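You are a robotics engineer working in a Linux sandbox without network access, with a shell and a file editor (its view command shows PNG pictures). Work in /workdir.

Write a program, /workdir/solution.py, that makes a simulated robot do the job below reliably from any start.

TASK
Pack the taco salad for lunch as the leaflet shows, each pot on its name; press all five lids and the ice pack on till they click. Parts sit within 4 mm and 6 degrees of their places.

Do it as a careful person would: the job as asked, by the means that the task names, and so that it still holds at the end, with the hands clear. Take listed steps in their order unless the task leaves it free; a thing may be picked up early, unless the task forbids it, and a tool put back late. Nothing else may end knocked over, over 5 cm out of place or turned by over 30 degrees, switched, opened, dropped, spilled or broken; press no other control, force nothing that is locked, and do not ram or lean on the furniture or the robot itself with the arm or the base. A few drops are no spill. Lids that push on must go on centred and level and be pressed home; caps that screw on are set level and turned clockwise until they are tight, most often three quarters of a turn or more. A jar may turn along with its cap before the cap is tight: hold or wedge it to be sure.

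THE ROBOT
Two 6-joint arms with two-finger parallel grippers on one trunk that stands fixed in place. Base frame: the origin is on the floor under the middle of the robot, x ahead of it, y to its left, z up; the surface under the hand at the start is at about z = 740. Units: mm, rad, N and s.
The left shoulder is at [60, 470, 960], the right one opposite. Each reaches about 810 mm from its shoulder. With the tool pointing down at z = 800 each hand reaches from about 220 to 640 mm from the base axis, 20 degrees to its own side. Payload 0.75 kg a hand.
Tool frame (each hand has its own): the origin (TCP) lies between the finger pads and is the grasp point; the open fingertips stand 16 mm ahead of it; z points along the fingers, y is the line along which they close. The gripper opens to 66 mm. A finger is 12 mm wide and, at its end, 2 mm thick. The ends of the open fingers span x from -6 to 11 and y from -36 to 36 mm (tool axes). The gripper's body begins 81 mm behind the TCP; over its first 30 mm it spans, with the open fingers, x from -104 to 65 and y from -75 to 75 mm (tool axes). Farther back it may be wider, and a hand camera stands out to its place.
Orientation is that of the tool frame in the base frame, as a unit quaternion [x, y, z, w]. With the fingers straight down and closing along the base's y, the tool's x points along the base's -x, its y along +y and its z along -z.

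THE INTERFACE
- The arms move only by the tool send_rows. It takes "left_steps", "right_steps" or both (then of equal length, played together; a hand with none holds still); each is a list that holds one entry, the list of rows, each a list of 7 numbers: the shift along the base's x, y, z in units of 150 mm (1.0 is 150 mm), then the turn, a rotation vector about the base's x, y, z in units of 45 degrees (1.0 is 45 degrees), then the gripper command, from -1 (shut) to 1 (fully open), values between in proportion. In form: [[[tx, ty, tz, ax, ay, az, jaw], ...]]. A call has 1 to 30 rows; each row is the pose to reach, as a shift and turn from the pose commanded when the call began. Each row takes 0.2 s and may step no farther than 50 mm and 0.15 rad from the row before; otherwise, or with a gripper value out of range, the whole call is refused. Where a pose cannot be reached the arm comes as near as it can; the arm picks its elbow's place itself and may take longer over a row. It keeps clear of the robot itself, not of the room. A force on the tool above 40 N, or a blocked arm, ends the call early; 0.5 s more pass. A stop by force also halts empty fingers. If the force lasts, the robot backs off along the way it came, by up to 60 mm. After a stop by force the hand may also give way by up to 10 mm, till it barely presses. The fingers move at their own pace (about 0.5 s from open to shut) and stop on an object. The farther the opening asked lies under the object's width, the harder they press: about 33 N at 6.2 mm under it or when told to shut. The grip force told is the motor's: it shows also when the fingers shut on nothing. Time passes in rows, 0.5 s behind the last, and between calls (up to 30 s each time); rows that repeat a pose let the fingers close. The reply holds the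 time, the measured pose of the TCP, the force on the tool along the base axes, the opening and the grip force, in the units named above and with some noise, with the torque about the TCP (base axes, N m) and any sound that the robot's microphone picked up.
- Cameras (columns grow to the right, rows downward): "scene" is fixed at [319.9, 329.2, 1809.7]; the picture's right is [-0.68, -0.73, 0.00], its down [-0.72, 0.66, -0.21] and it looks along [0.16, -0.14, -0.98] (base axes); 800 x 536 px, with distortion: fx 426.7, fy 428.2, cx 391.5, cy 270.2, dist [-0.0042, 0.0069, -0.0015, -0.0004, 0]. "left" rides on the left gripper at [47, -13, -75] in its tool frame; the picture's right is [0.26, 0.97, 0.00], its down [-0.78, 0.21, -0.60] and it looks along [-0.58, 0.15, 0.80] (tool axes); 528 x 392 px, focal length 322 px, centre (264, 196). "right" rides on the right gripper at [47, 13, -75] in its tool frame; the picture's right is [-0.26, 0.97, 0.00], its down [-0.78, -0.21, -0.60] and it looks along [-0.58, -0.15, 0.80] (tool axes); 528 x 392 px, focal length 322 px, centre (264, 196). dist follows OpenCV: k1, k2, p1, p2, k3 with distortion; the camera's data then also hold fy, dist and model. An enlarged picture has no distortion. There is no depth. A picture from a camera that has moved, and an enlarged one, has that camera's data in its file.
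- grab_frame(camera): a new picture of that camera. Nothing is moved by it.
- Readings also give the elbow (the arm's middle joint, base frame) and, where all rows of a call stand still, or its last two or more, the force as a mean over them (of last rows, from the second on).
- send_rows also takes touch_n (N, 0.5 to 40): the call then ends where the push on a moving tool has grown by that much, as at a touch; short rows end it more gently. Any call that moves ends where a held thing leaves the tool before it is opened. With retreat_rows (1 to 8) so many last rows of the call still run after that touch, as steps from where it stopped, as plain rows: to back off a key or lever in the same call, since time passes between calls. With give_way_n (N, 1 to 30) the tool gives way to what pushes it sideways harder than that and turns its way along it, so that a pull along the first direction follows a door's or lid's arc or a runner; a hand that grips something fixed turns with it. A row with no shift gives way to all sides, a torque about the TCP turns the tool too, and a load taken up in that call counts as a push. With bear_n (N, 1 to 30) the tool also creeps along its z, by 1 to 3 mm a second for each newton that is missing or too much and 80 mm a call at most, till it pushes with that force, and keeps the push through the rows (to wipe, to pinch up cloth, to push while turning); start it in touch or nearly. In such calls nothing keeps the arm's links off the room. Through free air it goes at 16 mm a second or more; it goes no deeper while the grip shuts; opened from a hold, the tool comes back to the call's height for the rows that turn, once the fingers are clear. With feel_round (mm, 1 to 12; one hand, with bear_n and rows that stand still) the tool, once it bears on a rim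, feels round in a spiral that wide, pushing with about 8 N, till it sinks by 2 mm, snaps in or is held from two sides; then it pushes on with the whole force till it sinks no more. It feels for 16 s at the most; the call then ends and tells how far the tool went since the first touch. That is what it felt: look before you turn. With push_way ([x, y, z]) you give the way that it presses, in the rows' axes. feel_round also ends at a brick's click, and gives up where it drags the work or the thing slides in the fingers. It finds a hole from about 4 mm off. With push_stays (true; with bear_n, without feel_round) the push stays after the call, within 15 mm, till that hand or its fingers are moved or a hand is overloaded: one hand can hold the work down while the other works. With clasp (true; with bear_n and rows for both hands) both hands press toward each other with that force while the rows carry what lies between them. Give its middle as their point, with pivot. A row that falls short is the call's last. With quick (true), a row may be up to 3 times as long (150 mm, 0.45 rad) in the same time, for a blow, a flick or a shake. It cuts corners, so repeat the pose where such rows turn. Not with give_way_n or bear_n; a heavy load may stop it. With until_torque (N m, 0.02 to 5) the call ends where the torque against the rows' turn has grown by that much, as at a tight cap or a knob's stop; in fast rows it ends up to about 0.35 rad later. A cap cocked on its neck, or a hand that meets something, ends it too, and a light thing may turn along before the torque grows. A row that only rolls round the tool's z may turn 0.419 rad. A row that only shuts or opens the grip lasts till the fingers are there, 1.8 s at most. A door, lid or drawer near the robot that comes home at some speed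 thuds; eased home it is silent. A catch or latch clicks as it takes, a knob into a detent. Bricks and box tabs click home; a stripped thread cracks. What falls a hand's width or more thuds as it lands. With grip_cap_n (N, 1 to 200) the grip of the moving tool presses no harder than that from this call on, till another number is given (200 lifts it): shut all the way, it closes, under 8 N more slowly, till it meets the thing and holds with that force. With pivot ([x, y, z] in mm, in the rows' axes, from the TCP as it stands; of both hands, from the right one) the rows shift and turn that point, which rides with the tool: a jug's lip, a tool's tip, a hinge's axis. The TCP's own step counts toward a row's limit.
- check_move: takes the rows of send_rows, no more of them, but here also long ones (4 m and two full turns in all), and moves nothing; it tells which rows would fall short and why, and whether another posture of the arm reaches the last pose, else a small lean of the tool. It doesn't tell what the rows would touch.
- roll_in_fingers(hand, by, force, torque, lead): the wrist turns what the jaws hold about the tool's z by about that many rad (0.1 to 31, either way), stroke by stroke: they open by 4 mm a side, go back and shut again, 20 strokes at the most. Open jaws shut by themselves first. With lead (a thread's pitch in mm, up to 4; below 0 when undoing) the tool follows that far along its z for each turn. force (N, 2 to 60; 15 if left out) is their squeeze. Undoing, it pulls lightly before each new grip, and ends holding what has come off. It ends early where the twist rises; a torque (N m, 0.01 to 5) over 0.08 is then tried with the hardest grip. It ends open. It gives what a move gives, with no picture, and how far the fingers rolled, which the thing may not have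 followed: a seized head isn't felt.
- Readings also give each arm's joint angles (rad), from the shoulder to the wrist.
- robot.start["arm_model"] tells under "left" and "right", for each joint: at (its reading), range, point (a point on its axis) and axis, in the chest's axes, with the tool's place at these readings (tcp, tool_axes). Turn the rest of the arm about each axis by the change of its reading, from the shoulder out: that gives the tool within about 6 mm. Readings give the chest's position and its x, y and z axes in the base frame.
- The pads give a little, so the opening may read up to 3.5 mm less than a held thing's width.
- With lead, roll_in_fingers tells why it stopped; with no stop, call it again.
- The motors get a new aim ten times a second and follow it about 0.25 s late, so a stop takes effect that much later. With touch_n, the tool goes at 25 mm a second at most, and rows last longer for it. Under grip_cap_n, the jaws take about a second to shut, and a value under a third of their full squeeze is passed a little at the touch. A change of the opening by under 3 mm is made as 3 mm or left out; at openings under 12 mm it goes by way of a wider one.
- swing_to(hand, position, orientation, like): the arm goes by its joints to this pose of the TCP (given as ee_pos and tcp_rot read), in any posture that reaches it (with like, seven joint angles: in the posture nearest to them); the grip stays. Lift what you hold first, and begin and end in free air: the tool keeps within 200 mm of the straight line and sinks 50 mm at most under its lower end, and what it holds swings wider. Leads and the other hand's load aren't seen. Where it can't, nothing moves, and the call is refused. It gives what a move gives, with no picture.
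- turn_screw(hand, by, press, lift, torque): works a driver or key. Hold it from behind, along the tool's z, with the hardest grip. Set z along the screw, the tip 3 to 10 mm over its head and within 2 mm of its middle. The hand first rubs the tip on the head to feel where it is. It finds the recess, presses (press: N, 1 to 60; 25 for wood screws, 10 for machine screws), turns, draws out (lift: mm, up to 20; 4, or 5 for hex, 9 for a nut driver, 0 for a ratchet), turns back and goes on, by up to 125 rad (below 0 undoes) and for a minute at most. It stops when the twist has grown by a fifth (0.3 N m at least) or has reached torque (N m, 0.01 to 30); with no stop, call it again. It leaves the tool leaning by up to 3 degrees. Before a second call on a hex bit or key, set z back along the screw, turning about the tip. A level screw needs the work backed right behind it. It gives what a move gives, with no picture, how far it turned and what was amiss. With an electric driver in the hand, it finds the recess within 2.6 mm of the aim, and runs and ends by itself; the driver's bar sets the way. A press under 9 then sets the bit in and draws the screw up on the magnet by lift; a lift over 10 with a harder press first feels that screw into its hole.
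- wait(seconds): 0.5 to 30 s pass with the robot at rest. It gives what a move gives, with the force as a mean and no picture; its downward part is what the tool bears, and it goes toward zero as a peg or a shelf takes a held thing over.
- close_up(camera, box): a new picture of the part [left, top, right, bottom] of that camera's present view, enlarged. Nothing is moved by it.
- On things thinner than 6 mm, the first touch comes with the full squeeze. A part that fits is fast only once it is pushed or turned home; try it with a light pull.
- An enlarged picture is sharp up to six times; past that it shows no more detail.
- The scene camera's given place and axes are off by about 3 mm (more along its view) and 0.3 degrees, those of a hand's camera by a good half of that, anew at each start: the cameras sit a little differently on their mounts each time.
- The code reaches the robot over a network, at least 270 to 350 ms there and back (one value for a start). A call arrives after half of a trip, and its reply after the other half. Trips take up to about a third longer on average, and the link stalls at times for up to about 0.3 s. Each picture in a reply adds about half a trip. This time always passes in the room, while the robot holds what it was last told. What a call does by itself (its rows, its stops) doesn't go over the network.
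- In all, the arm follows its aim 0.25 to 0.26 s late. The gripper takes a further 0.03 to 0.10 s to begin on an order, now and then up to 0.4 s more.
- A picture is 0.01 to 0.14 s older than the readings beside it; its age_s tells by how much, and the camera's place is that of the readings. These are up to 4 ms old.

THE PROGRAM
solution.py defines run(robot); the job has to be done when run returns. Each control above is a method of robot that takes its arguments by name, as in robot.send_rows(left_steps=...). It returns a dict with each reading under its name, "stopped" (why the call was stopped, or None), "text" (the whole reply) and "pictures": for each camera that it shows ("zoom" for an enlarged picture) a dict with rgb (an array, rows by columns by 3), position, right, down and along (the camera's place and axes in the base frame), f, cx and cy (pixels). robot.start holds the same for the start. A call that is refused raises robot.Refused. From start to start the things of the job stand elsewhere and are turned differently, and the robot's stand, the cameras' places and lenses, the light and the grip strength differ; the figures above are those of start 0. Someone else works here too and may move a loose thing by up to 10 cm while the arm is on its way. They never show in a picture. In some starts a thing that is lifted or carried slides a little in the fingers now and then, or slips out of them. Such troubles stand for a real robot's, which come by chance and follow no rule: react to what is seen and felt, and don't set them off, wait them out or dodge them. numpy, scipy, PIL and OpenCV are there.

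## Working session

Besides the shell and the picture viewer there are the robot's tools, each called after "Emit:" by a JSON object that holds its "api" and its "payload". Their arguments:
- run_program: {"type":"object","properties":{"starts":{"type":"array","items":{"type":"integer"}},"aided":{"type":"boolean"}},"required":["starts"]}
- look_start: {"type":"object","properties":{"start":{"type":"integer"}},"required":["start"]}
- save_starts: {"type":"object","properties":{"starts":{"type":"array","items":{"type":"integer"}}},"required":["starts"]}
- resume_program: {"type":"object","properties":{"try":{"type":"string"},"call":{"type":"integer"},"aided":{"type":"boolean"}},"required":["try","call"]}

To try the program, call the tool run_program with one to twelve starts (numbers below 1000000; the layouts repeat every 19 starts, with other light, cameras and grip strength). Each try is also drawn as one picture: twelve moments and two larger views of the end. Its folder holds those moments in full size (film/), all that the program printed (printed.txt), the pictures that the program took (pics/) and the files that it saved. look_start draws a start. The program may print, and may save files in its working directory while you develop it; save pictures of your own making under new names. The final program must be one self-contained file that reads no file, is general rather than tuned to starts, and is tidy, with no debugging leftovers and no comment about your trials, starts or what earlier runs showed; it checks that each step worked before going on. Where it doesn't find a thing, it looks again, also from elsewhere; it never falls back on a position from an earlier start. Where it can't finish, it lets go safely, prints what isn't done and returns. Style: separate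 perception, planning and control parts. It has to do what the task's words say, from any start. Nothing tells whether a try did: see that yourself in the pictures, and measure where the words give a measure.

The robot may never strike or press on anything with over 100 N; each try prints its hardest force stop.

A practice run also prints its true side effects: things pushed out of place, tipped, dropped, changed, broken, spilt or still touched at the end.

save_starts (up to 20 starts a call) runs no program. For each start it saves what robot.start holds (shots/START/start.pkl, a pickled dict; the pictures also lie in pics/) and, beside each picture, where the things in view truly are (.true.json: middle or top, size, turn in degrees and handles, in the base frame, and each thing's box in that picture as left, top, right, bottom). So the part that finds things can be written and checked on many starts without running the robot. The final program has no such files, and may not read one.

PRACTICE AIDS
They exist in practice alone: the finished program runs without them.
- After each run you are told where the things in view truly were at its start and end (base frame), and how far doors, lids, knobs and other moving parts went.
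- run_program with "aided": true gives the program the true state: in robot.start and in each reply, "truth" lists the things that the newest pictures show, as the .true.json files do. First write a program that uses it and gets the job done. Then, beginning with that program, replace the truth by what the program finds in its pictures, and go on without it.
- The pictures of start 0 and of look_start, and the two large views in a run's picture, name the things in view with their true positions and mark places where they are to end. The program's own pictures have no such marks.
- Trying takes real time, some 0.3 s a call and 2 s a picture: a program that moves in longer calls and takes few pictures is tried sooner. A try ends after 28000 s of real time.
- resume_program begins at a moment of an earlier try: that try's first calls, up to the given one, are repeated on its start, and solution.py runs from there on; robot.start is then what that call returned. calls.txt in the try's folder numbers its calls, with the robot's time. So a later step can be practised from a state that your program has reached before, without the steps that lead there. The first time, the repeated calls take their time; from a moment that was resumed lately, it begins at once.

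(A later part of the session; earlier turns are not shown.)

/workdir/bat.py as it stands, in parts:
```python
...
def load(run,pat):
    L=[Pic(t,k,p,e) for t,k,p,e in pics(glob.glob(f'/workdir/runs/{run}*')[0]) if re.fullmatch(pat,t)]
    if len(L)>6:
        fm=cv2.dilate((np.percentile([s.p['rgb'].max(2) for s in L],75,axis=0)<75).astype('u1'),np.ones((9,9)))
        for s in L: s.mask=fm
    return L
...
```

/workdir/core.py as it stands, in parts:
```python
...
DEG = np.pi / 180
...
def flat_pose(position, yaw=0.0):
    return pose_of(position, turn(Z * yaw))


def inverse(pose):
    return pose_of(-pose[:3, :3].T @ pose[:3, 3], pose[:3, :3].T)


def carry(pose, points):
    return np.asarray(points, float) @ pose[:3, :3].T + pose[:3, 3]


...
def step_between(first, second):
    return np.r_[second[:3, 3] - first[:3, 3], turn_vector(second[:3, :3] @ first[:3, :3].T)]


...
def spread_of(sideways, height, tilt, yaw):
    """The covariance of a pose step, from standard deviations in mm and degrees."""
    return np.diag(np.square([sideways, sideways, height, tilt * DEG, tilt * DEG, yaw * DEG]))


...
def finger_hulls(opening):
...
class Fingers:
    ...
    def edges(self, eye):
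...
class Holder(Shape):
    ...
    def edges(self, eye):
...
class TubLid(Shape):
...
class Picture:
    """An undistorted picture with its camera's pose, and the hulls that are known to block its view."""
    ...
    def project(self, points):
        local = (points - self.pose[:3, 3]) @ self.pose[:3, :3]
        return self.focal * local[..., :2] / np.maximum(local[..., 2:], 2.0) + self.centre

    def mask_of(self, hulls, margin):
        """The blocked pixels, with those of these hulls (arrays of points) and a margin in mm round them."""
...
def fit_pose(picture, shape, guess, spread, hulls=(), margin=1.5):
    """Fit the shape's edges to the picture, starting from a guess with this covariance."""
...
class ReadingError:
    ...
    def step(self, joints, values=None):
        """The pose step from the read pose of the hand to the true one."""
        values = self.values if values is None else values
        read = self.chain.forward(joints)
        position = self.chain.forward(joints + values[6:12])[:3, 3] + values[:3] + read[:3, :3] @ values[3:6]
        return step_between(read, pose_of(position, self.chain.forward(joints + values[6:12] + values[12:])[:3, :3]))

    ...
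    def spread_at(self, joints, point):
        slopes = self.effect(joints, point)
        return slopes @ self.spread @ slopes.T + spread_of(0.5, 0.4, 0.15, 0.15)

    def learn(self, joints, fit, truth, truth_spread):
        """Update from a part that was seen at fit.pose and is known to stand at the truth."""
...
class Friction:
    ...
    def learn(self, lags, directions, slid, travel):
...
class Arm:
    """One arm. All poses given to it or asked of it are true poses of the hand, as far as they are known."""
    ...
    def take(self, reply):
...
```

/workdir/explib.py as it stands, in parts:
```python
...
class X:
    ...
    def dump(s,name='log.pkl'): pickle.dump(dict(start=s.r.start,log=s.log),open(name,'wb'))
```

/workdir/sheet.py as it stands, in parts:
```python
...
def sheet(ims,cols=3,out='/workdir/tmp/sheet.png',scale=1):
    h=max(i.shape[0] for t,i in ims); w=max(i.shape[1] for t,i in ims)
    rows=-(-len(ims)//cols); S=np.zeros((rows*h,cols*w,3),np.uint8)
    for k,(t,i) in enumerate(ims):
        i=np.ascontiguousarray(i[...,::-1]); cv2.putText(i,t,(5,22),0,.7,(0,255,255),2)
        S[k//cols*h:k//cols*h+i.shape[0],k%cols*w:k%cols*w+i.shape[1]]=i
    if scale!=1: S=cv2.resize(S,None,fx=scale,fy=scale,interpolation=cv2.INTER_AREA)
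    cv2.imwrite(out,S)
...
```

```bash
cd /workdir && cat explib.py sheet.py bat.py vis0.py; cat shots/0/pics/000_scene.true.json | head -c 3500; ls shots/0/pics runs/008_start10 runs/008_start10/pics | head -80
```

```text
import numpy as np, cv2, pickle, time
from scipy.spatial.transform import Rotation as Rot
DOWN=np.diag([-1.,1,-1])
def Rz(a): return Rot.from_rotvec([0,0,a]).as_matrix()
def Ry(a): return Rot.from_rotvec([0,a,0]).as_matrix()
def Rx(a): return Rot.from_rotvec([a,0,0]).as_matrix()
SH={'left':np.array([60,470.,960]),'right':np.array([60,-470.,960])}
def tool(h,p,yaw=0,lean=0):
    "yaw about z (deg); lean outward from the shoulder (deg)"
    d=np.array(p)-SH[h]; az=np.arctan2(d[1],d[0])
    ax=np.array([np.sin(az),-np.cos(az),0])
    return Rot.from_rotvec(ax*np.radians(lean)).as_matrix()@Rz(np.radians(yaw))@DOWN
class X:
    def __init__(s,robot):
        s.r=robot; s.last=robot.start; s.log=[]
        s.cmd={h:s.read(h) for h in SH}; s.jaw={h:1. for h in SH}
    def read(s,h): return np.array(s.last[h+'_ee_pos']),Rot.from_quat(s.last[h+'_tcp_rot']).as_matrix()
    def rec(s,r,tag):
        if 'time' in r: s.last=r
        s.log.append(dict(tag=tag,r=r,cmd=dict(s.cmd),state={k:v for k,v in s.last.items() if k not in('pictures',)}))
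        return r
    def send(s,h,poses,jaw=None,tag='',**kw):
        if jaw is not None: s.jaw[h]=jaw
        p0,R0=s.cmd[h]
        rows=[list(map(float,[*((p-p0)/150),*(Rot.from_matrix(R@R0.T).as_rotvec()/(np.pi/4)),s.jaw[h]])) for p,R in poses]
        r=s.r.send_rows(**{h+'_steps':[rows]},**kw)
        s.cmd[h]=poses[-1]
        return s.rec(r,tag)
    def move(s,h,p,R=None,jaw=None,hold=2,step=35,tag='',**kw):
        p0,R0=s.cmd[h]; p=np.array(p,float); R=R0 if R is None else R
        rv=Rot.from_matrix(R@R0.T).as_rotvec()
        n=int(max(1,np.ceil(np.linalg.norm(p-p0)/step),np.ceil(np.linalg.norm(rv)/0.13)))
        poses=[(p0+(p-p0)*k/n,Rot.from_rotvec(rv*k/n).as_matrix()@R0) for k in range(1,n+1)]+[(p,R)]*hold
        for i in range(0,len(poses),30): r=s.send(h,poses[i:i+30],jaw,tag,**kw)
        s.show(h,tag); return r
    def show(s,h,tag=''):
        a,B=s.read(h); p,R=s.cmd[h]; L=s.last
        print(tag,h,'t',L['time'],'cmd',p.round(1),'err',(a-p).round(1),np.degrees(Rot.from_matrix(B@R.T).as_rotvec()).round(2),'F',L[h+'_force'],'w',L[h+'_gripper_width'],'q',L[h+'_joint angles'],L['stopped'] or '')
    def pic(s,c,tag=''): return s.rec(s.r.grab_frame(camera=c),tag)
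    def zoom(s,c,box,tag=''): return s.rec(s.r.close_up(camera=c,box=box),tag)
    def dump(s,name='log.pkl'): pickle.dump(dict(start=s.r.start,log=s.log),open(name,'wb'))
import sys,pickle,cv2,numpy as np,glob,re
def lastrun(): return sorted(glob.glob('/workdir/runs/*'))[-1]
def pics(run):
    d=pickle.load(open(run+'/log.pkl','rb'))
    return [(e['tag'],k,p,e) for e in d['log'] for k,p in e['r'].get('pictures',{}).items()]
def sheet(ims,cols=3,out='/workdir/tmp/sheet.png',scale=1):
    h=max(i.shape[0] for t,i in ims); w=max(i.shape[1] for t,i in ims)
    rows=-(-len(ims)//cols); S=np.zeros((rows*h,cols*w,3),np.uint8)
    for k,(t,i) in enumerate(ims):
        i=np.ascontiguousarray(i[...,::-1]); cv2.putText(i,t,(5,22),0,.7,(0,255,255),2)
        S[k//cols*h:k//cols*h+i.shape[0],k%cols*w:k%cols*w+i.shape[1]]=i
    if scale!=1: S=cv2.resize(S,None,fx=scale,fy=scale,interpolation=cv2.INTER_AREA)
    cv2.imwrite(out,S)
if __name__=='__main__':
    run=lastrun() if sys.argv[1]=='-' else glob.glob(f'/workdir/runs/{sys.argv[1]}*')[0]
    ims=[(t,p['rgb']) for t,k,p,e in pics(run) if re.fullmatch(sys.argv[2],t)]
    sheet(ims,int(sys.argv[3]) if len(sys.argv)>3 else 3,scale=float(sys.argv[4]) if len(sys.argv)>4 else 1)
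"general offline bundle adjustment helpers"
from vis0 import *; from sheet import *; from kin0 import *
from scipy.optimize import least_squares
np.set_printoptions(suppress=True,linewidth=200,precision=2,sign=' ')
def E(PN,pol=0,vis='top',ch='lum',tag=0,thr=6): return dict(P=PN[0],N=PN[1],pol=pol,vis=vis,ch=ch,tag=tag,thr=thr)
def chan(rgb,ch):
    f=cv2.GaussianBlur(rgb.astype('f4'),(0,0),.6); R,G,B=f[...,0],f[...,1],f[...,2]
    return dict(lum=lambda:f.mean(2),orange=lambda:400*(R-G)/(R+G+10),blue=lambda:200*(B-R)/(R+B+10),teal=lambda:200*(G-R)/(G+R+10),B=lambda:B,G=lambda:G,R=lambda:R)[ch]()
class Pic:
    def __init__(s,tag,h,p,e,mask=None):
        s.tag,s.h,s.p,s.st=tag,h,p,e['state']; s.mask=mask; s.ch={}
        s.tcp=np.array(s.st[h+'_ee_pos']) if h in('left','right') else np.array(p['position']); s.d=np.zeros(6); s.R0=camR(p); s.c0=np.array(p['position'])
    def pose(s,d=None):
        d=s.d if d is None else d; dR=Rot.from_rotvec(d[3:]/200).as_matrix(); return s.tcp+d[:3]+dR@(s.c0-s.tcp),dR@s.R0
    def proj(s,P,d=None): return proj(P,*s.pose(d),s.p['f'],s.p['cx'],s.p['cy'])
    def img(s,ch):
        if ch not in s.ch: s.ch[ch]=chan(s.p['rgb'],ch)
        return s.ch[ch]
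    def obs(s,M,rng,tags=None):
        c,R=s.pose(); out=[];k=0; H,W=s.p['rgb'].shape[:2]
        for e in M:
            P,N=e['P'],e['N']; idx=k+np.arange(len(P)); k+=len(P)
            if tags is not None and e['tag'] not in tags: continue
            uv=s.proj(P); T=e.get('T',np.cross([0,0,1],N)); tg=s.proj(P+T*.1)-uv; n=np.c_[tg[:,1],-tg[:,0]]; n/=np.linalg.norm(n,axis=1)[:,None]
            n*=np.sign(((s.proj(P+N*.1)-uv)*n).sum(1))[:,None]
            fc=((c-P)*N).sum(1)/np.linalg.norm(c-P,axis=1)
            ok=(uv>3).all(1)&(uv<[W-4,H-4]).all(1)&((P-c)@R[:,2]>20)
            if callable(e['vis']): ok&=e['vis'](P,c,fc)
            else: ok&=dict(top=fc>-2,far=fc<0,near=fc>.15)[e['vis']]
            if s.mask is not None: ok[ok]=s.mask[uv[ok,1].astype(int),uv[ok,0].astype(int)]==0
            if not ok.any(): continue
            uv,n,idx=uv[ok],n[ok],idx[ok]
            off,st=search(s.img(e['ch']),uv,n,rng,np.full(len(uv),e['pol'])); ok=st>e['thr']
            out.append((idx[ok],(uv+off[:,None]*n)[ok],n[ok]))
        return [np.concatenate(a) for a in zip(*out)] if out else [np.zeros(0,int),np.zeros((0,2)),np.zeros((0,2))]
    def res(s,P,o,d=None): return ((s.proj(P[o[0]],d)-o[1])*o[2]).sum(1)
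    def fit(s,M,sched,w=.05):
        P=allP(M); d0=s.d.copy()
        for rng,tags in sched:
            o=s.obs(M,rng,tags)
            s.d=least_squares(lambda d:np.r_[s.res(P,o,d),(d-d0)*w],s.d,loss='cauchy',f_scale=max(.4,rng/6)).x
        r=abs(s.res(P,o)); return (r<.7).sum(),len(r)
    def draw(s,M,o=None,k=1.5):
        im=cv2.resize(s.p['rgb'],None,fx=k,fy=k,interpolation=cv2.INTER_CUBIC); P=allP(M); P=P if o is None else P[o[0]]
        for u in s.proj(P): cv2.circle(im,tuple(((u+.5)*k-.5).round().astype(int)),1,(255,0,255),-1)
        return s.tag,im
def allP(M): return np.vstack([e['P'] for e in M])
def place(M,c,yaw):
    R=Rot.from_euler('z',yaw,degrees=True).as_matrix()
    return [dict(e,P=e['P']@R.T+c,N=e['N']@R.T) for e in M]
def load(run,pat):
    L=[Pic(t,k,p,e) for t,k,p,e in pics(glob.glob(f'/workdir/runs/{run}*')[0]) if re.fullmatch(pat,t)]
    if len(L)>6:
        fm=cv2.dilate((np.percentile([s.p['rgb'].max(2) for s in L],75,axis=0)<75).astype('u1'),np.ones((9,9)))
        for s in L: s.mask=fm
    return L
def ba(L,model,g,extra=lambda g:[],sched=(3,2,1.5),free=True,w=.01):
    names=list(g); x=np.array(list(g.values()),float); n=len(x); x0=x.copy()
    for rng in sched:
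        M=model(**dict(zip(names,x))); Os=[s.obs(M,rng) for s in L]; D0=np.array([s.d for s in L])
        def F(v):
            gg=dict(zip(names,v[:n])); P=allP(model(**gg)); D=v[n:].reshape(-1,6) if free else D0
            return np.concatenate([s.res(P,o,d) for s,o,d in zip(L,Os,D)]+[extra(gg),(v[:n]-x0)*.1,((D-D0)*w).ravel()])
        r=least_squares(F,np.r_[x,D0.ravel()] if free else x,loss='cauchy',f_scale=.5,max_nfev=10); x=r.x[:n]
        if free:
            for s,d in zip(L,r.x[n:].reshape(-1,6)): s.d=d
    g=dict(zip(names,x.round(2).tolist())); print(g,'med',np.median(abs(r.fun)).round(3),len(r.fun)); return g,Os
def holder(hx=95.5,hy=75.5,cr=11,t=2,rx=55,ry=42,ri=23.4,ro=26.8,rh=11.3,lx=21.1,ly=8,lz=2.5,lo=3):
    M=[E(rrect([0,0],hx,hy,cr,t),1,'far',thr=12),E(rrect([0,0],hx,hy,cr,0),1,'near',thr=12)]
    for sx in(1,-1):
        for sy in(1,-1):
            c=[sx*rx,sy*ry]; k=len(M)
            def lab(P,cam,fc,k=k):
                hit=P+(cam-P)*((rh-lz)/(cam[2]-P[:,2]))[:,None]; return np.linalg.norm((hit-P.mean(0))[:,:2],axis=1)<ri-2
            M+=[E(rrect([c[0],c[1]+lo],lx,ly,0,lz,(10,3),0),-1,lab,tag=1,thr=25),E(circle(c,ri,rh,24),1,lambda P,c,f:f<-.2,tag=2,thr=3),E(circle(c,ro,rh,24),-1,'near',tag=2,thr=3),E(circle(c,ro,t,24),1,'near',tag=2,thr=3)]
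    return M
def tublid(hx=104,hy=84,cr=12,t=11,fx=59,fy=27,fr=6,fw=3,fh=23):
    return [E(rrect([0,0],hx,hy,cr,t),-1,'far','orange',thr=15),E(rrect([0,0],hx,hy,cr,0),-1,'near','orange',thr=15),E(rrect([0,0],hx,hy,cr,t),-1,'near',tag=1),
      E(rrect([0,0],fx,fy,fr,fh,(20,8),2),-1,'near',tag=2),E(rrect([0,0],fx,fy,fr,t,(20,8),2),1,'near',tag=2),E(rrect([0,0],fx-fw,fy-fw,max(fr-fw,.5),fh,(20,8),2),1,lambda P,c,f:f<-.15,tag=2),E(rrect([0,0],fx-fw,fy-fw,max(fr-fw,.5),t,(20,8),2),-1,lambda P,c,f:f<-.15,tag=2)]
import numpy as np, cv2
from scipy.spatial.transform import Rotation as Rot
def camR(p): 
    M=np.array([p['right'],p['down'],p['along']],float).T
    u,_,v=np.linalg.svd(M); return u@v
def proj(P,c,R,f,cx,cy):
    Q=(P-c)@R
    return np.c_[f*Q[:,0]/Q[:,2]+cx-.5,f*Q[:,1]/Q[:,2]+cy-.5]
def circle(c,r,z,n=48):
    a=np.arange(n)*2*np.pi/n
    return np.c_[c[0]+r*np.cos(a),c[1]+r*np.sin(a),np.full(n,z)],np.c_[np.cos(a),np.sin(a),0*a]
def rrect(c,hx,hy,r,z,ns=(24,20),nc=4,margin=0.):
    P=[];N=[]
    for s in (1,-1):
        for t in np.linspace(-1,1,ns[0]+2)[1:-1]: P.append([t*(hx-r-margin),s*hy]);N.append([0,s])
        for t in np.linspace(-1,1,ns[1]+2)[1:-1]: P.append([s*hx,t*(hy-r-margin)]);N.append([s,0])
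    for sx in(1,-1):
        for sy in(1,-1):
            for a in (np.arange(nc)+.5)/max(nc,1)*np.pi/2:
                n=[sx*np.cos(a),sy*np.sin(a)];P.append([sx*(hx-r)+r*n[0],sy*(hy-r)+r*n[1]]);N.append(n)
    P=np.array(P)+c;N=np.array(N,float)
    return np.c_[P,np.full(len(P),z)],np.c_[N,np.zeros(len(N))]
def search(img,uv,n,rng,pol):
    t=np.arange(-rng-1,rng+1.01,.5); tg=np.c_[-n[:,1],n[:,0]]
    prof=0
    for o in(-1,0,1):
        X=uv[:,None,:]+t[None,:,None]*n[:,None,:]+o*tg[:,None,:]
        prof=prof+cv2.remap(img,X[...,0].astype('f4'),X[...,1].astype('f4'),cv2.INTER_LINEAR,borderMode=cv2.BORDER_REPLICATE)/3
    g=(prof[:,2:]-prof[:,:-2]); g=np.where(pol[:,None]==0,abs(g),g*pol[:,None]); tt=t[1:-1]
    k=np.argmax((g*np.exp(-.5*(tt/rng)**2))[:,1:-1],1)+1; i=np.arange(len(k))
    a,b,c=g[i,k-1],g[i,k],g[i,k+1]
    return tt[k]+.5*np.clip(.5*(a-c)/np.minimum(a-2*b+c,-1e-6),-1,1),b
{"time_s": 0.0, "things": [{"name": "salad tub", "centre": [625.0, 158.0, 785.0], "size": [200.0, 160.0, 90.0], "yaw": -9.0, "tilt": 0, "foot_top_z": [740.0, 830.0], "box": [310, 172, 406, 277]}, {"name": "pot holder", "centre": [652.0, 387.0, 759.0], "size": [191.0, 151.0, 38.0], "yaw": -95.0, "tilt": 0, "foot_top_z": [740.0, 778.0], "box": [240, 238, 332, 326]}, {"name": "mince pot", "centre": [426.0, 345.0, 768.0], "size": [46.0, 46.0, 42.0], "yaw": -172.0, "tilt": 0, "foot_top_z": [747.0, 789.0], "box": [346, 325, 366, 346]}, {"name": "bean pot", "centre": [396.0, 440.0, 768.0], "size": [46.0, 46.0, 42.0], "yaw": -86.0, "tilt": 0, "foot_top_z": [747.0, 789.0], "box": [324, 362, 345, 383]}, {"name": "tomato pot", "centre": [476.0, 446.0, 768.0], "size": [46.0, 46.0, 42.0], "yaw": -86.0, "tilt": 0, "foot_top_z": [747.0, 789.0], "box": [300, 339, 322, 359]}, {"name": "cheese pot",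 "centre": [496.0, 349.0, 768.0], "size": [46.0, 46.0, 42.0], "yaw": 138.0, "tilt": 0, "foot_top_z": [747.0, 789.0], "box": [325, 305, 346, 326]}, {"name": "travel fork", "centre": [435.0, 29.0, 751.0], "size": [136.0, 22.0, 11.0], "yaw": 97.0, "tilt": 5, "foot_top_z": [740.0, 763.0], "box": [427, 229, 464, 271]}, {"name": "pot lid", "centre": [508.0, -22.0, 753.0], "size": [54.0, 54.0, 12.0], "yaw": -90.0, "tilt": 0, "foot_top_z": [747.0, 759.0], "box": [431, 206, 452, 227]}, {"name": "pot lid", "centre": [380.0, -92.0, 753.0], "size": [54.0, 54.0, 12.0], "yaw": 144.0, "tilt": 0, "foot_top_z": [747.0, 759.0], "box": [484, 224, 505, 244]}, {"name": "pot lid", "centre": [508.0, -166.0, 753.0], "size": [54.0, 54.0, 12.0], "yaw": -90.0, "tilt": 0, "foot_top_z": [747.0, 759.0], "box": [470, 172, 491, 192]}, {"name": "pot lid", "centre": [508.0, -238.0, 753.0], "size": [54.0, 54.0, 12.0], "yaw": -90.0, "tilt": 0, "foot_top_z": [747.0, 759.0], "box": [489, 155, 504, 175]}, {"name": "tub lid", "centre": [663.0, -68.0, 751.0], "size": [208.0, 168.0, 23.0], "yaw": -83.0, "tilt": 0, "foot_top_z": [740.0, 763.0], "box": [367, 122, 460, 212]}, {"name": "ice pack", "centre": [395.0, -249.0, 758.0], "size": [110.0, 46.0, 23.0], "yaw": -25.0, "tilt": 0, "foot_top_z": [747.0, 770.0], "box": [519, 178, 542, 212]}, {"name": "prep board", "centre": [463.0, -130.0, 743.0], "size": [290.0, 170.0, 7.0], "yaw": -90.0, "tilt": 0, "foot_top_z": [740.0, 747.0], "box": [422, 149, 525, 260]}, {"name": "prep board", "centre": [440.0, 393.0, 743.0], "size": [220.0, 160.0, 7.0], "yaw": -86.0, "tilt": 0, "foot_top_z": [740.0, 747.0], "box": [286, 293, 389, 400]}]}runs/008_start10:
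calls.txt
film
film.png
log.pkl
pics
printed.txt
solution.py

runs/008_start10/pics:
000_left.json
000_left.png
000_right.json
000_right.png
000_scene.json
000_scene.png
004_left.json
004_left.png
006_left.json
006_left.png
009_left.json
009_left.png
011_left.json
011_left.png
013_left.json
013_left.png
016_left.json
016_left.png
019_left.json
019_left.png
020_zoom.json
020_zoom.png
022_left.json
022_left.png
023_zoom.json
023_zoom.png
026_left.json
026_left.png
027_zoom.json
027_zoom.png
030_left.json
030_left.png
031_zoom.json
031_zoom.png
033_left.json
033_left.png
034_zoom.json
034_zoom.png
037_left.json
037_left.png
039_zoom.json
039_zoom.png
041_left.json
041_left.png
043_zoom.json
043_zoom.png
046_left.json
046_left.png
047_zoom.json
047_zoom.png
049_left.json
049_left.png
050_zoom.json
050_zoom.png
053_left.json
053_left.png
054_zoom.json
054_zoom.png
057_left.json
057_left.png
058_zoom.json
058_zoom.png
061_left.json
061_left.png
062_zoom.json
062_zoom.png
066_left.json
066_left.png
068_left.json
068_left.png
```

View /workdir/start0/pics/000_scene.png

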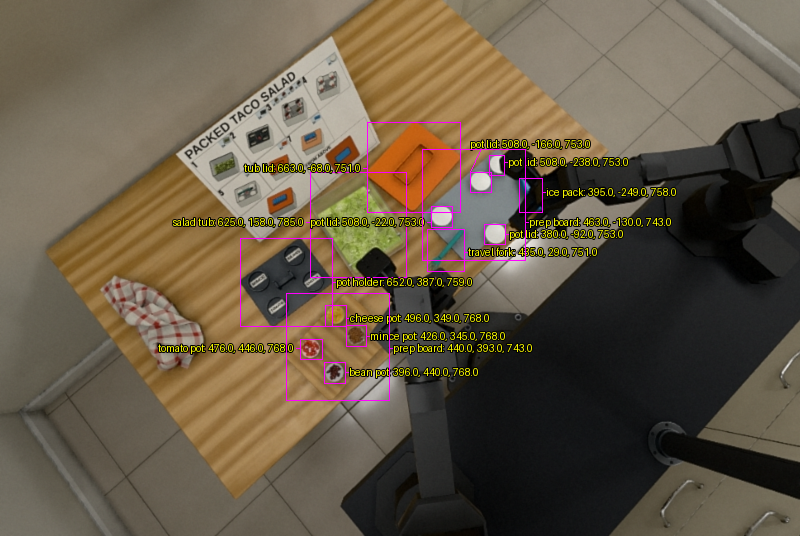

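```bash
cd /workdir && ls runs/001_start0 && python3 sheet.py 004 'H3|H8|T0|T1|T2|L0|L2|TL1|I0|I2|F0|F2' 4 0.9
```

```text
calls.txt
film
film.png
pics
printed.txt
solution.py
z0_zoom.png
z1_zoom.png
z2_zoom.png
z3_zoom.png
z4_zoom.png
z5_zoom.png
z6_zoom.png
z7_zoom.png
z8_zoom.png
z9_zoom.png
```

View /workdir/tmp/sheet.png

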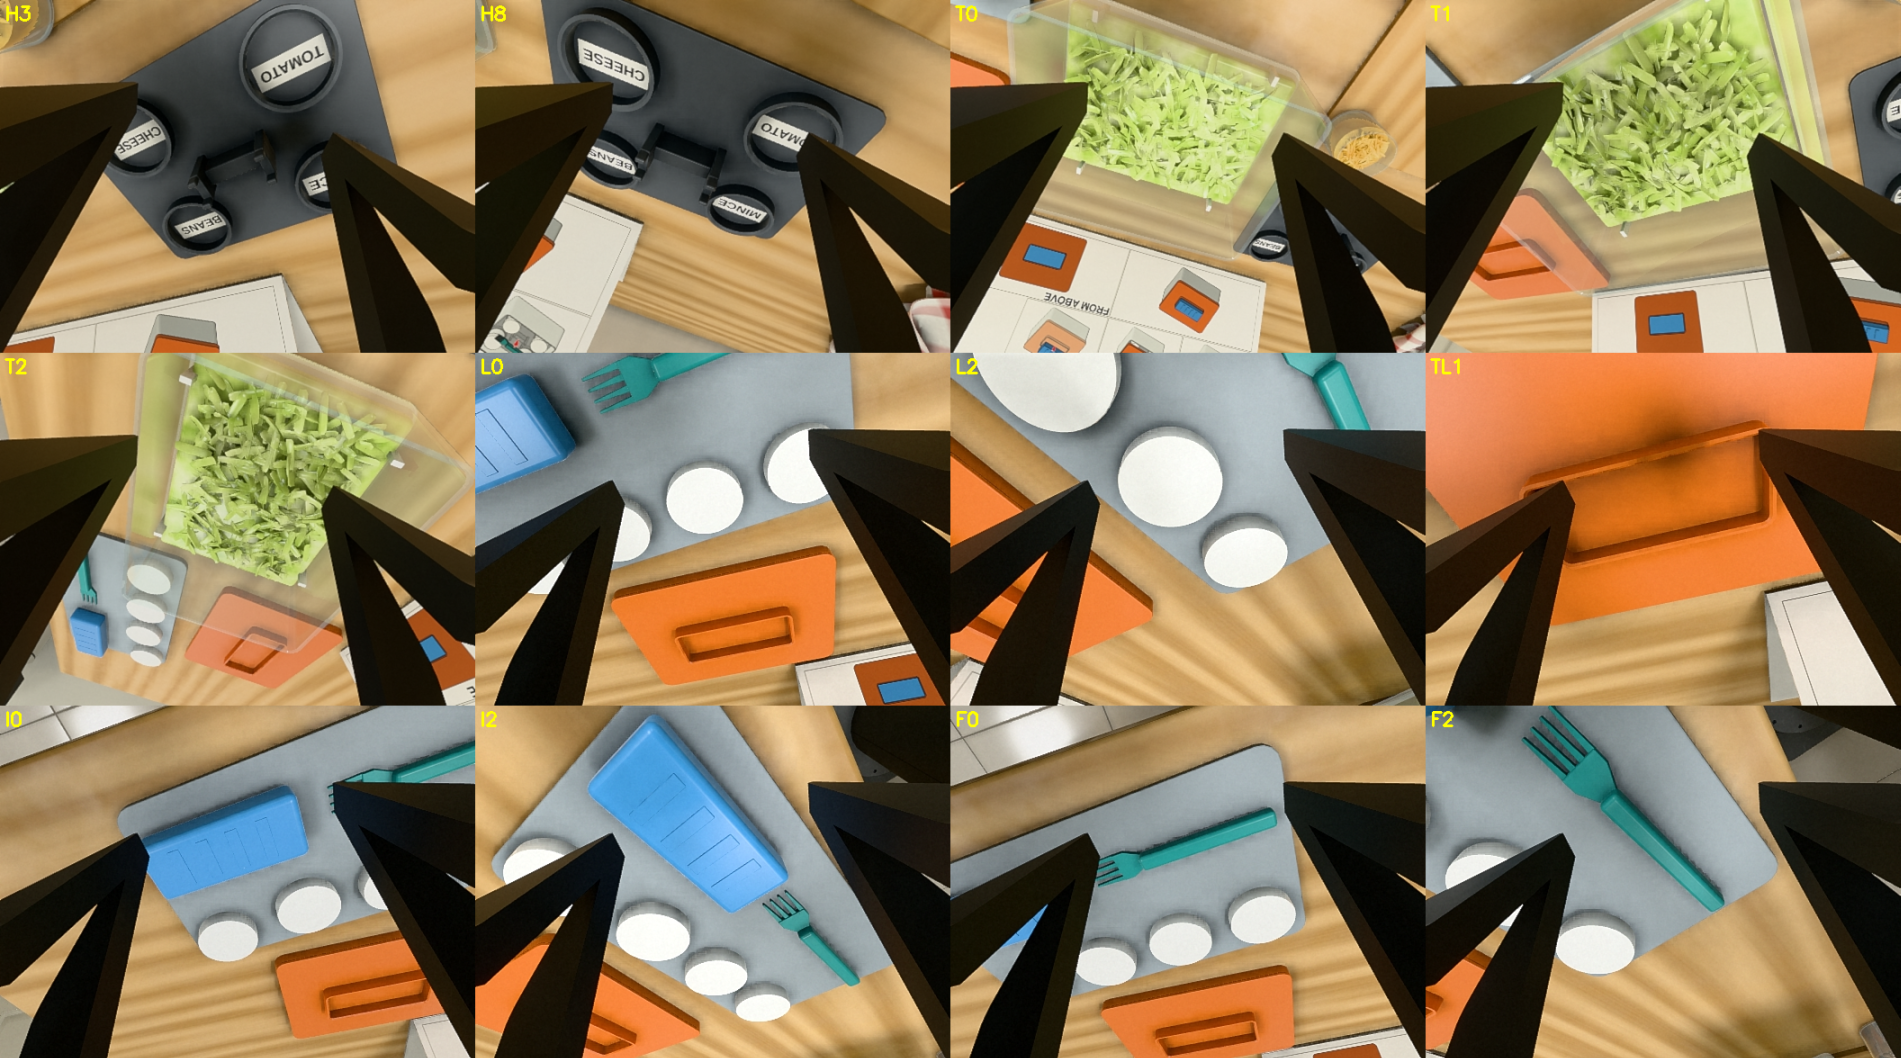

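```bash
cd /workdir && cat > off.py <<'EOF'
"offline use of core.py on logged pictures"
import pickle,glob,re,json,time,sys
from core import *
from sheet import sheet
np.set_printoptions(suppress=True,linewidth=200,precision=2,sign=' ')
class Fake:
    def __init__(s,start): s.start=start
def rundir(run): return glob.glob(f'/workdir/runs/{run}*')[0]
def loadrun(run):
    d=pickle.load(open(rundir(run)+'/log.pkl','rb')); rb=Fake(d['start'])
    return d,{h:Arm(rb,h) for h in('left','right')}
def shots(d,pat):
    return [(e['tag'],k,p,e['state']) for e in d['log'] for k,p in e['r'].get('pictures',{}).items() if re.fullmatch(pat,e['tag'])]
def handpic(arm,shot,state):
    arm.take(state); pic=Picture(shot,arm.pose@arm.mount)
    pic.blocked=pic.mask_of([carry(arm.pose,h) for h in finger_hulls(arm.opening)],1.0); return pic
def truths(layout): return json.load(open(f'/workdir/shots/{layout}/pics/000_scene.true.json'))['things']
def tpose(t): return flat_pose([*t['centre'][:2],t['foot_top_z'][0]],t['yaw']*DEG)
def truth(layout,name): return [tpose(t) for t in truths(layout) if t['name']==name]
def draw(pic,items,k=1.5,mask=True):
    im=cv2.resize(pic.rgb,None,fx=k,fy=k,interpolation=cv2.INTER_CUBIC)
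    if mask:
        cs,_=cv2.findContours(cv2.resize(pic.blocked,None,fx=k,fy=k,interpolation=cv2.INTER_NEAREST),cv2.RETR_LIST,cv2.CHAIN_APPROX_NONE); cv2.drawContours(im,cs,-1,(0,255,0),1)
    for shape,pose in items:
        for e in shape.edges(carry(inverse(pose),pic.pose[:3,3])):
            for u in pic.project(carry(pose,e.points)):
                u=((u+.5)*k-.5).round().astype(int)
                if 0<=u[0]<im.shape[1]-1 and 0<=u[1]<im.shape[0]-1: im[u[1]:u[1]+2,u[0]:u[0]+2]=(255,0,255)
    return im
def fmt(step): return np.r_[step[:3],step[3:]/DEG]
EOF
cat > tmp/t1.py <<'EOF'
from off import *
for run,lay in(('007_start10',10),('007_start5',5),('004',16)):
  d,arms=loadrun(run)
  for side,pat,shape,name in(('left',r'l\d+|H\d+',Holder(),'pot holder'),('right',r'r\d+|TL\d',TubLid(),'tub lid')):
    arm=arms[side]; T=truth(lay,name)[0]; print(run,side)
    for tag,k,shot,st in shots(d,pat)[:7]:
        pic=handpic(arm,shot,st); t0=time.time()
        S=arm.error.spread_at(arm.joints,T[:3,3])+spread_of(1,.3,.05,.5)
        f=fit_pose(pic,shape,T,S)
        print(tag,f.found,f.sought,fmt(step_between(T,f.pose)),round(time.time()-t0,2))
        if f.support>.6: arm.error.learn(arm.joints,f,T,spread_of(.3,.1,.02,.3))
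EOF
PYTHONPATH=. python3 tmp/t1.py
```

```text
Traceback (most recent call last):
  File "/workdir/tmp/t1.py", line 1, in <module>
    from off import *
  File "/workdir/off.py", line 3, in <module>
    from core import *
  File "/workdir/core.py", line 4, in <module>
    import cv2
ModuleNotFoundError: No module named 'cv2'
```

```bash
cd /workdir && echo $PYTHONPATH; cat > r <<'EOF'
#!/bin/bash
cd /workdir; cat src/*.py > core.py; PYTHONPATH=/workdir:$PYTHONPATH python3 "$@"
EOF
chmod +x r; ./r tmp/t1.py
```

```text
007_start10 left
l0 236 237 [-0.15  1.03 -0.18  0.1  -0.1   1.  ] 0.07
l1 275 277 [ 0.13 -1.18 -0.49  0.14  0.   -0.04] 0.08
l2 266 269 [-0.17 -0.03  0.08 -0.11 -0.   -0.08] 0.07
l3 218 219 [-0.55  0.69  0.29 -0.04  0.07 -0.03] 0.06
l4 188 190 [-0.3   0.17 -0.24  0.07  0.01  0.08] 0.06
l5 233 235 [ 0.04 -0.1  -0.32  0.01  0.01  0.14] 0.07
l6 222 222 [ 0.07  0.    0.04 -0.01  0.01 -0.02] 0.07
007_start10 right
r0 289 296 [ 2.06  3.15  3.15  1.32  0.01 -0.7 ] 0.06
r1 170 178 [-1.11  1.22 -2.71 -0.4  -0.02  0.04] 0.05
r2 254 256 [ 0.82 -0.33  0.61 -0.01  0.19  0.03] 0.06
r3 260 264 [-0.13 -0.47  0.6  -0.12 -0.09 -0.21] 0.06
r4 233 233 [-0.64 -0.28 -0.49 -0.01  0.09 -0.05] 0.06
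r5 261 264 [-1.03  0.31 -0.09 -0.1   0.14 -0.02] 0.06
r6 249 254 [ 0.13  0.12 -0.15 -0.04  0.08 -0.09] 0.06
007_start5 left
l0 179 179 [-19.23 -13.21  -3.1   -4.59   3.98   4.56] 0.06
l1 234 238 [-1.22  1.73  2.6   0.09 -0.26 -0.44] 0.07
l2 251 260 [ 2.25  2.61 -0.79  0.18 -0.09  0.32] 0.07
l3 268 276 [-1.14 -0.66  0.62  0.05  0.09 -0.01] 0.08
l4 222 227 [ 0.66  1.97  0.56  0.12  0.14 -0.05] 0.07
l5 239 244 [ 0.23  3.93 -1.51  0.38  0.03  0.03] 0.07
l6 256 262 [-0.54 -2.15  0.08 -0.03  0.12 -0.03] 0.08
007_start5 right
r0 192 194 [ 12.09 -10.56   1.04  -0.56  -0.32  -7.38] 0.05
r1 191 203 [-1.51  1.38  0.26  0.11  0.05 -0.01] 0.05
r2 196 208 [-1.57  0.71 -0.34 -0.2  -0.02 -0.03] 0.05
r3 178 184 [-0.75  0.52 -0.32  0.15  0.08 -0.08] 0.05
r4 346 349 [-0.01  0.77  0.89  0.05 -0.23 -0.09] 0.07
r5 175 185 [ 0.13  0.79  0.05  0.25  0.07  0.06] 0.05
r6 241 242 [-0.74 -0.5  -0.5  -0.1  -0.05  0.1 ] 0.05
004 left
H0 255 259 [ 8.74 -7.36  5.32  1.2  -2.94 -4.68] 0.07
H1 194 200 [-0.66 -0.03 -0.23  0.13  0.08  0.09] 0.06
H2 175 182 [-0.2   0.11  0.2   0.09  0.1   0.02] 0.06
H3 171 177 [-0.75  1.66  0.05  0.05  0.03 -0.  ] 0.06
H4 229 231 [-0.21  0.2   0.1   0.01  0.08  0.05] 0.06
H5 185 185 [-0.29 -0.29  0.63 -0.03  0.01 -0.02] 0.06
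H6 198 199 [-1.12 -1.24  1.92 -0.08  0.13  0.08] 0.06
004 right
TL0 173 176 [ -2.81 -11.39   0.38  -4.01   1.18   0.72] 0.05
TL1 153 163 [-0.23  0.58  0.32 -0.03 -0.08  0.1 ] 0.05
TL2 128 130 [ 0.76 -1.9  -0.22 -0.14 -0.09 -0.14] 0.04
TL3 138 171 [-2.68  5.1  -3.78  0.32  0.25 -0.15] 0.05
```

```bash
cd /workdir && cat > tmp/t2.py <<'EOF'
from off import *
d,arms=loadrun('008'); arm=arms['left']; T=truth(10,'pot holder')[0]
print([t for t,*_ in shots(d,'.*')])
for tag,k,shot,st in shots(d,r'z?h\d+'):
    pic=handpic(arm,shot,st); f=fit_pose(pic,Holder(),T,arm.error.spread_at(arm.joints,T[:3,3])+spread_of(1,.3,.05,.5))
    print(tag,f.found,f.sought,fmt(step_between(T,f.pose)))
    if f.support>.8: arm.error.learn(arm.joints,f,T,spread_of(.3,.1,.02,.3))
pickle.dump((arm.error.values,arm.error.spread),open('tmp/err008.pkl','wb'))
pots=[tpose(t) for t in truths(10) if t['name'].endswith(' pot')]
ims=[]
for tag,k,shot,st in shots(d,r'p[0-8]'):
    pic=handpic(arm,shot,st); it=[]
    for P in pots:
        f=fit_pose(pic,Pot(),P,spread_of(3,1,.2,.01))
        if f.sought>20: print(tag,f.found,f.sought,fmt(step_between(P,f.pose))); it.append((Pot(),f.pose))
    ims.append((tag,draw(pic,it,1.2)))
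sheet(ims,3)
EOF
./r tmp/t2.py
```

```text
['h0', 'f0.5', 'f0', 'f-0.5', 'f-1', 'f1', 'p0', 'zp0', 'p1', 'zp1', 'p2', 'zp2', 'p3', 'zp3', 'p4', 'zp4', 'p5', 'zp5', 'p6', 'zp6', 'p7', 'zp7', 'p8', 'zp8', 'p9', 'zp9', 'p10', 'zp10', 'p11', 'zp11', 't0', 't1', 't2', 't3', 't4', 't5', 't6', 't7', 'h1', 'h2', 'zh2', 'h3', 'zh3']
h0 254 259 [ 0.63  2.51 -0.21  0.43 -0.25  1.  ]
h1 216 219 [ 0.05 -0.25  0.01  0.05  0.07  0.01]
h2 185 190 [-0.41  0.36 -0.02  0.04  0.07 -0.06]
zh2 131 133 [-0.28  0.2   0.09  0.08  0.12  0.01]
h3 180 182 [-0.59  0.11  0.01  0.05  0.05  0.03]
zh3 123 126 [-0.24  0.    0.08  0.07  0.04  0.05]
p0 27 35 [ 0.27  0.36  0.03  0.02  0.06 -0.  ]
p0 70 77 [ 0.18  0.64 -0.61  0.1  -0.08 -0.  ]
p0 95 95 [-0.38  0.55 -0.6   0.06 -0.14  0.  ]
p1 62 67 [ 0.16  0.58 -0.65  0.11 -0.11 -0.  ]
p1 94 94 [-0.48  0.36 -0.32  0.07 -0.14 -0.  ]
p2 22 22 [-0.11 -0.01 -0.01 -0.02  0.02 -0.  ]
p2 28 43 [ 0.32  1.51 -0.01  0.01 -0.   -0.  ]
p2 60 69 [ 1.18  1.73 -1.57  0.06  0.01 -0.  ]
p2 89 89 [-0.02  0.41 -0.38  0.1  -0.15 -0.  ]
p3 31 31 [-0.71  0.21 -0.1  -0.01  0.08  0.  ]
p3 48 48 [ 0.06  0.25 -0.05  0.1  -0.03 -0.  ]
p3 95 96 [-0.59  0.45 -0.16 -0.06 -0.1   0.  ]
p4 95 95 [-0.48  0.65 -0.41 -0.18  0.01  0.  ]
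p5 24 24 [ 0.4   0.74 -0.21 -0.01  0.   -0.  ]
p5 22 96 [ 2.31  4.67  0.73 -0.02  0.    0.  ]
p6 60 68 [ 0.6   0.54 -0.16  0.06  0.05 -0.  ]
p6 26 94 [-2.11 -4.76 -0.33  0.01 -0.01 -0.  ]
p7 94 99 [-0.43  0.01 -0.67 -0.13 -0.   -0.  ]
p7 88 88 [ 0.37  0.68 -0.22 -0.07 -0.01  0.  ]
p7 12 68 [ 0.92  5.34  0.09 -0.02  0.    0.  ]
p7 41 55 [-0.15  0.76 -0.42  0.02 -0.04 -0.  ]
p8 96 96 [-0.32  0.12 -0.7  -0.16  0.06 -0.  ]
p8 58 74 [-0.32  0.83 -0.06 -0.02 -0.12 -0.  ]
```

View /workdir/tmp/sheet.png

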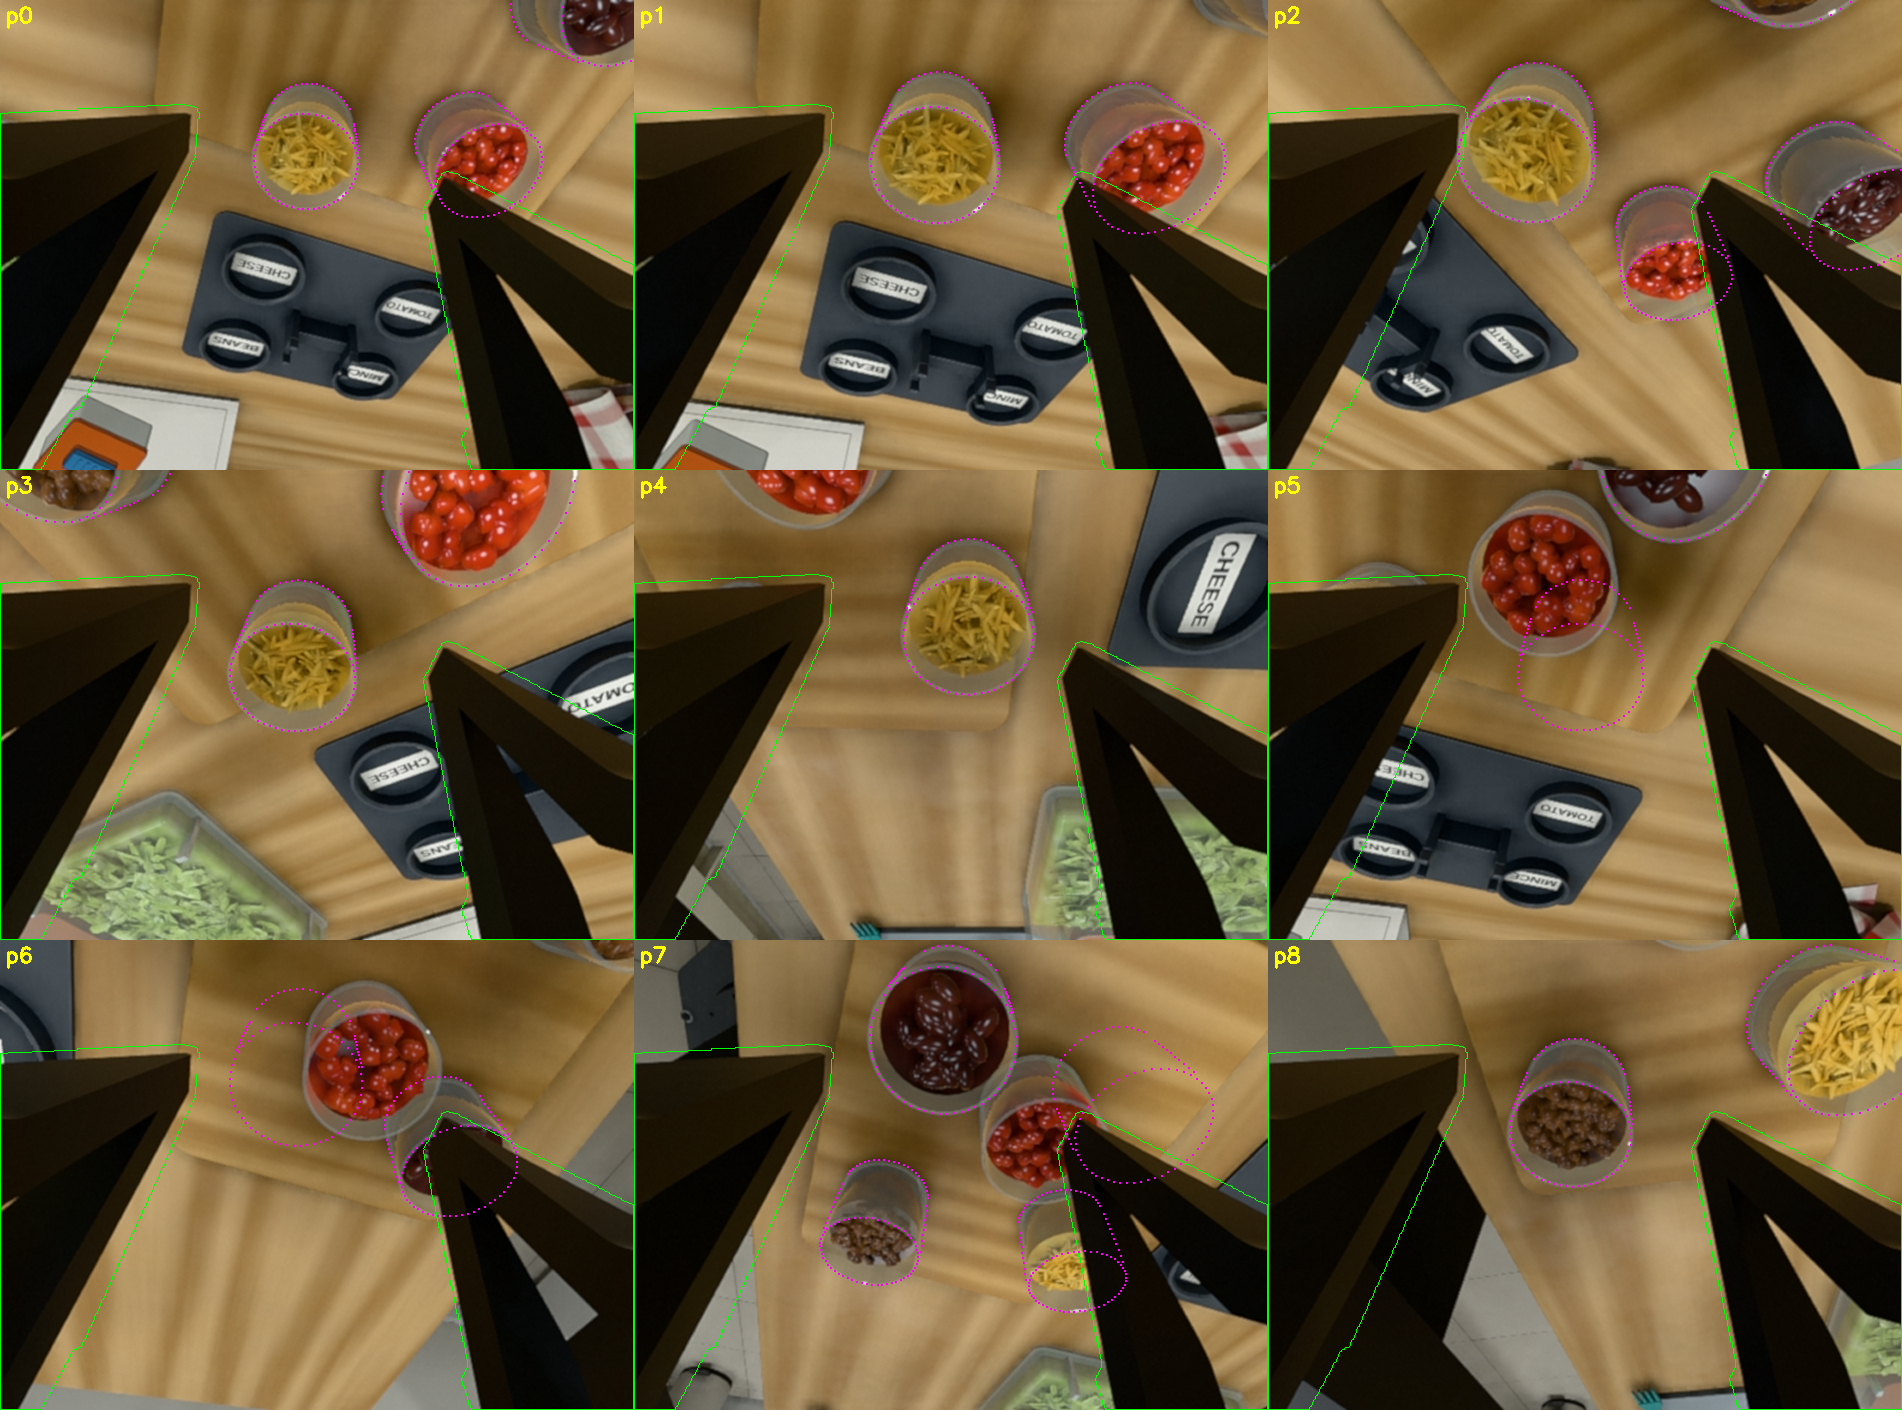

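```bash
cd /workdir && cat > tmp/t3.py <<'EOF'
from off import *
d,arms=loadrun('008'); arm=arms['left']; arm.error.values,arm.error.spread=pickle.load(open('tmp/err008.pkl','rb'))
T=truth(10,'salad tub')[0]
ims=[]
for tag,k,shot,st in shots(d,r't[0-7]'):
    pic=handpic(arm,shot,st)
    f=fit_pose(pic,Tub(),T,spread_of(3,1,.2,1))
    print(tag,f.found,f.sought,fmt(step_between(T,f.pose)),arm.pose[:3,3])
    if tag in('t0','t2','t4','t7'): ims.append((tag,draw(pic,[(Tub(),f.pose)],1.8,False)))
sheet(ims,2)
EOF
./r tmp/t3.py
```

```text
t0 50 60 [-0.82 -0.68 -0.3  -0.02  0.05 -0.61] [ 445.92   84.4   940.55]
t1 47 49 [-1.28 -1.44 -0.12  0.   -0.02 -0.81] [ 465.9    64.89  900.45]
t2 55 69 [-0.62 -0.76  1.14  0.03 -0.1  -0.81] [ 475.95  104.05  886.96]
t3 73 101 [-1.13 -0.52 -1.29  0.06  0.04 -0.58] [ 496.34  123.37  908.19]
t4 54 73 [-0.47 -0.77 -1.01 -0.03  0.06 -0.58] [ 475.89   65.32  885.29]
t5 56 69 [ 3.28 -0.94 -0.29  0.06 -0.05 -0.64] [ 496.5    83.57  880.91]
t6 41 41 [-0.45 -1.13 -0.12  0.    0.01 -0.58] [ 436.4    46.59  900.89]
t7 75 83 [-1.82 -0.46 -1.4   0.1   0.04 -0.55] [ 486.77  153.5   918.11]
```

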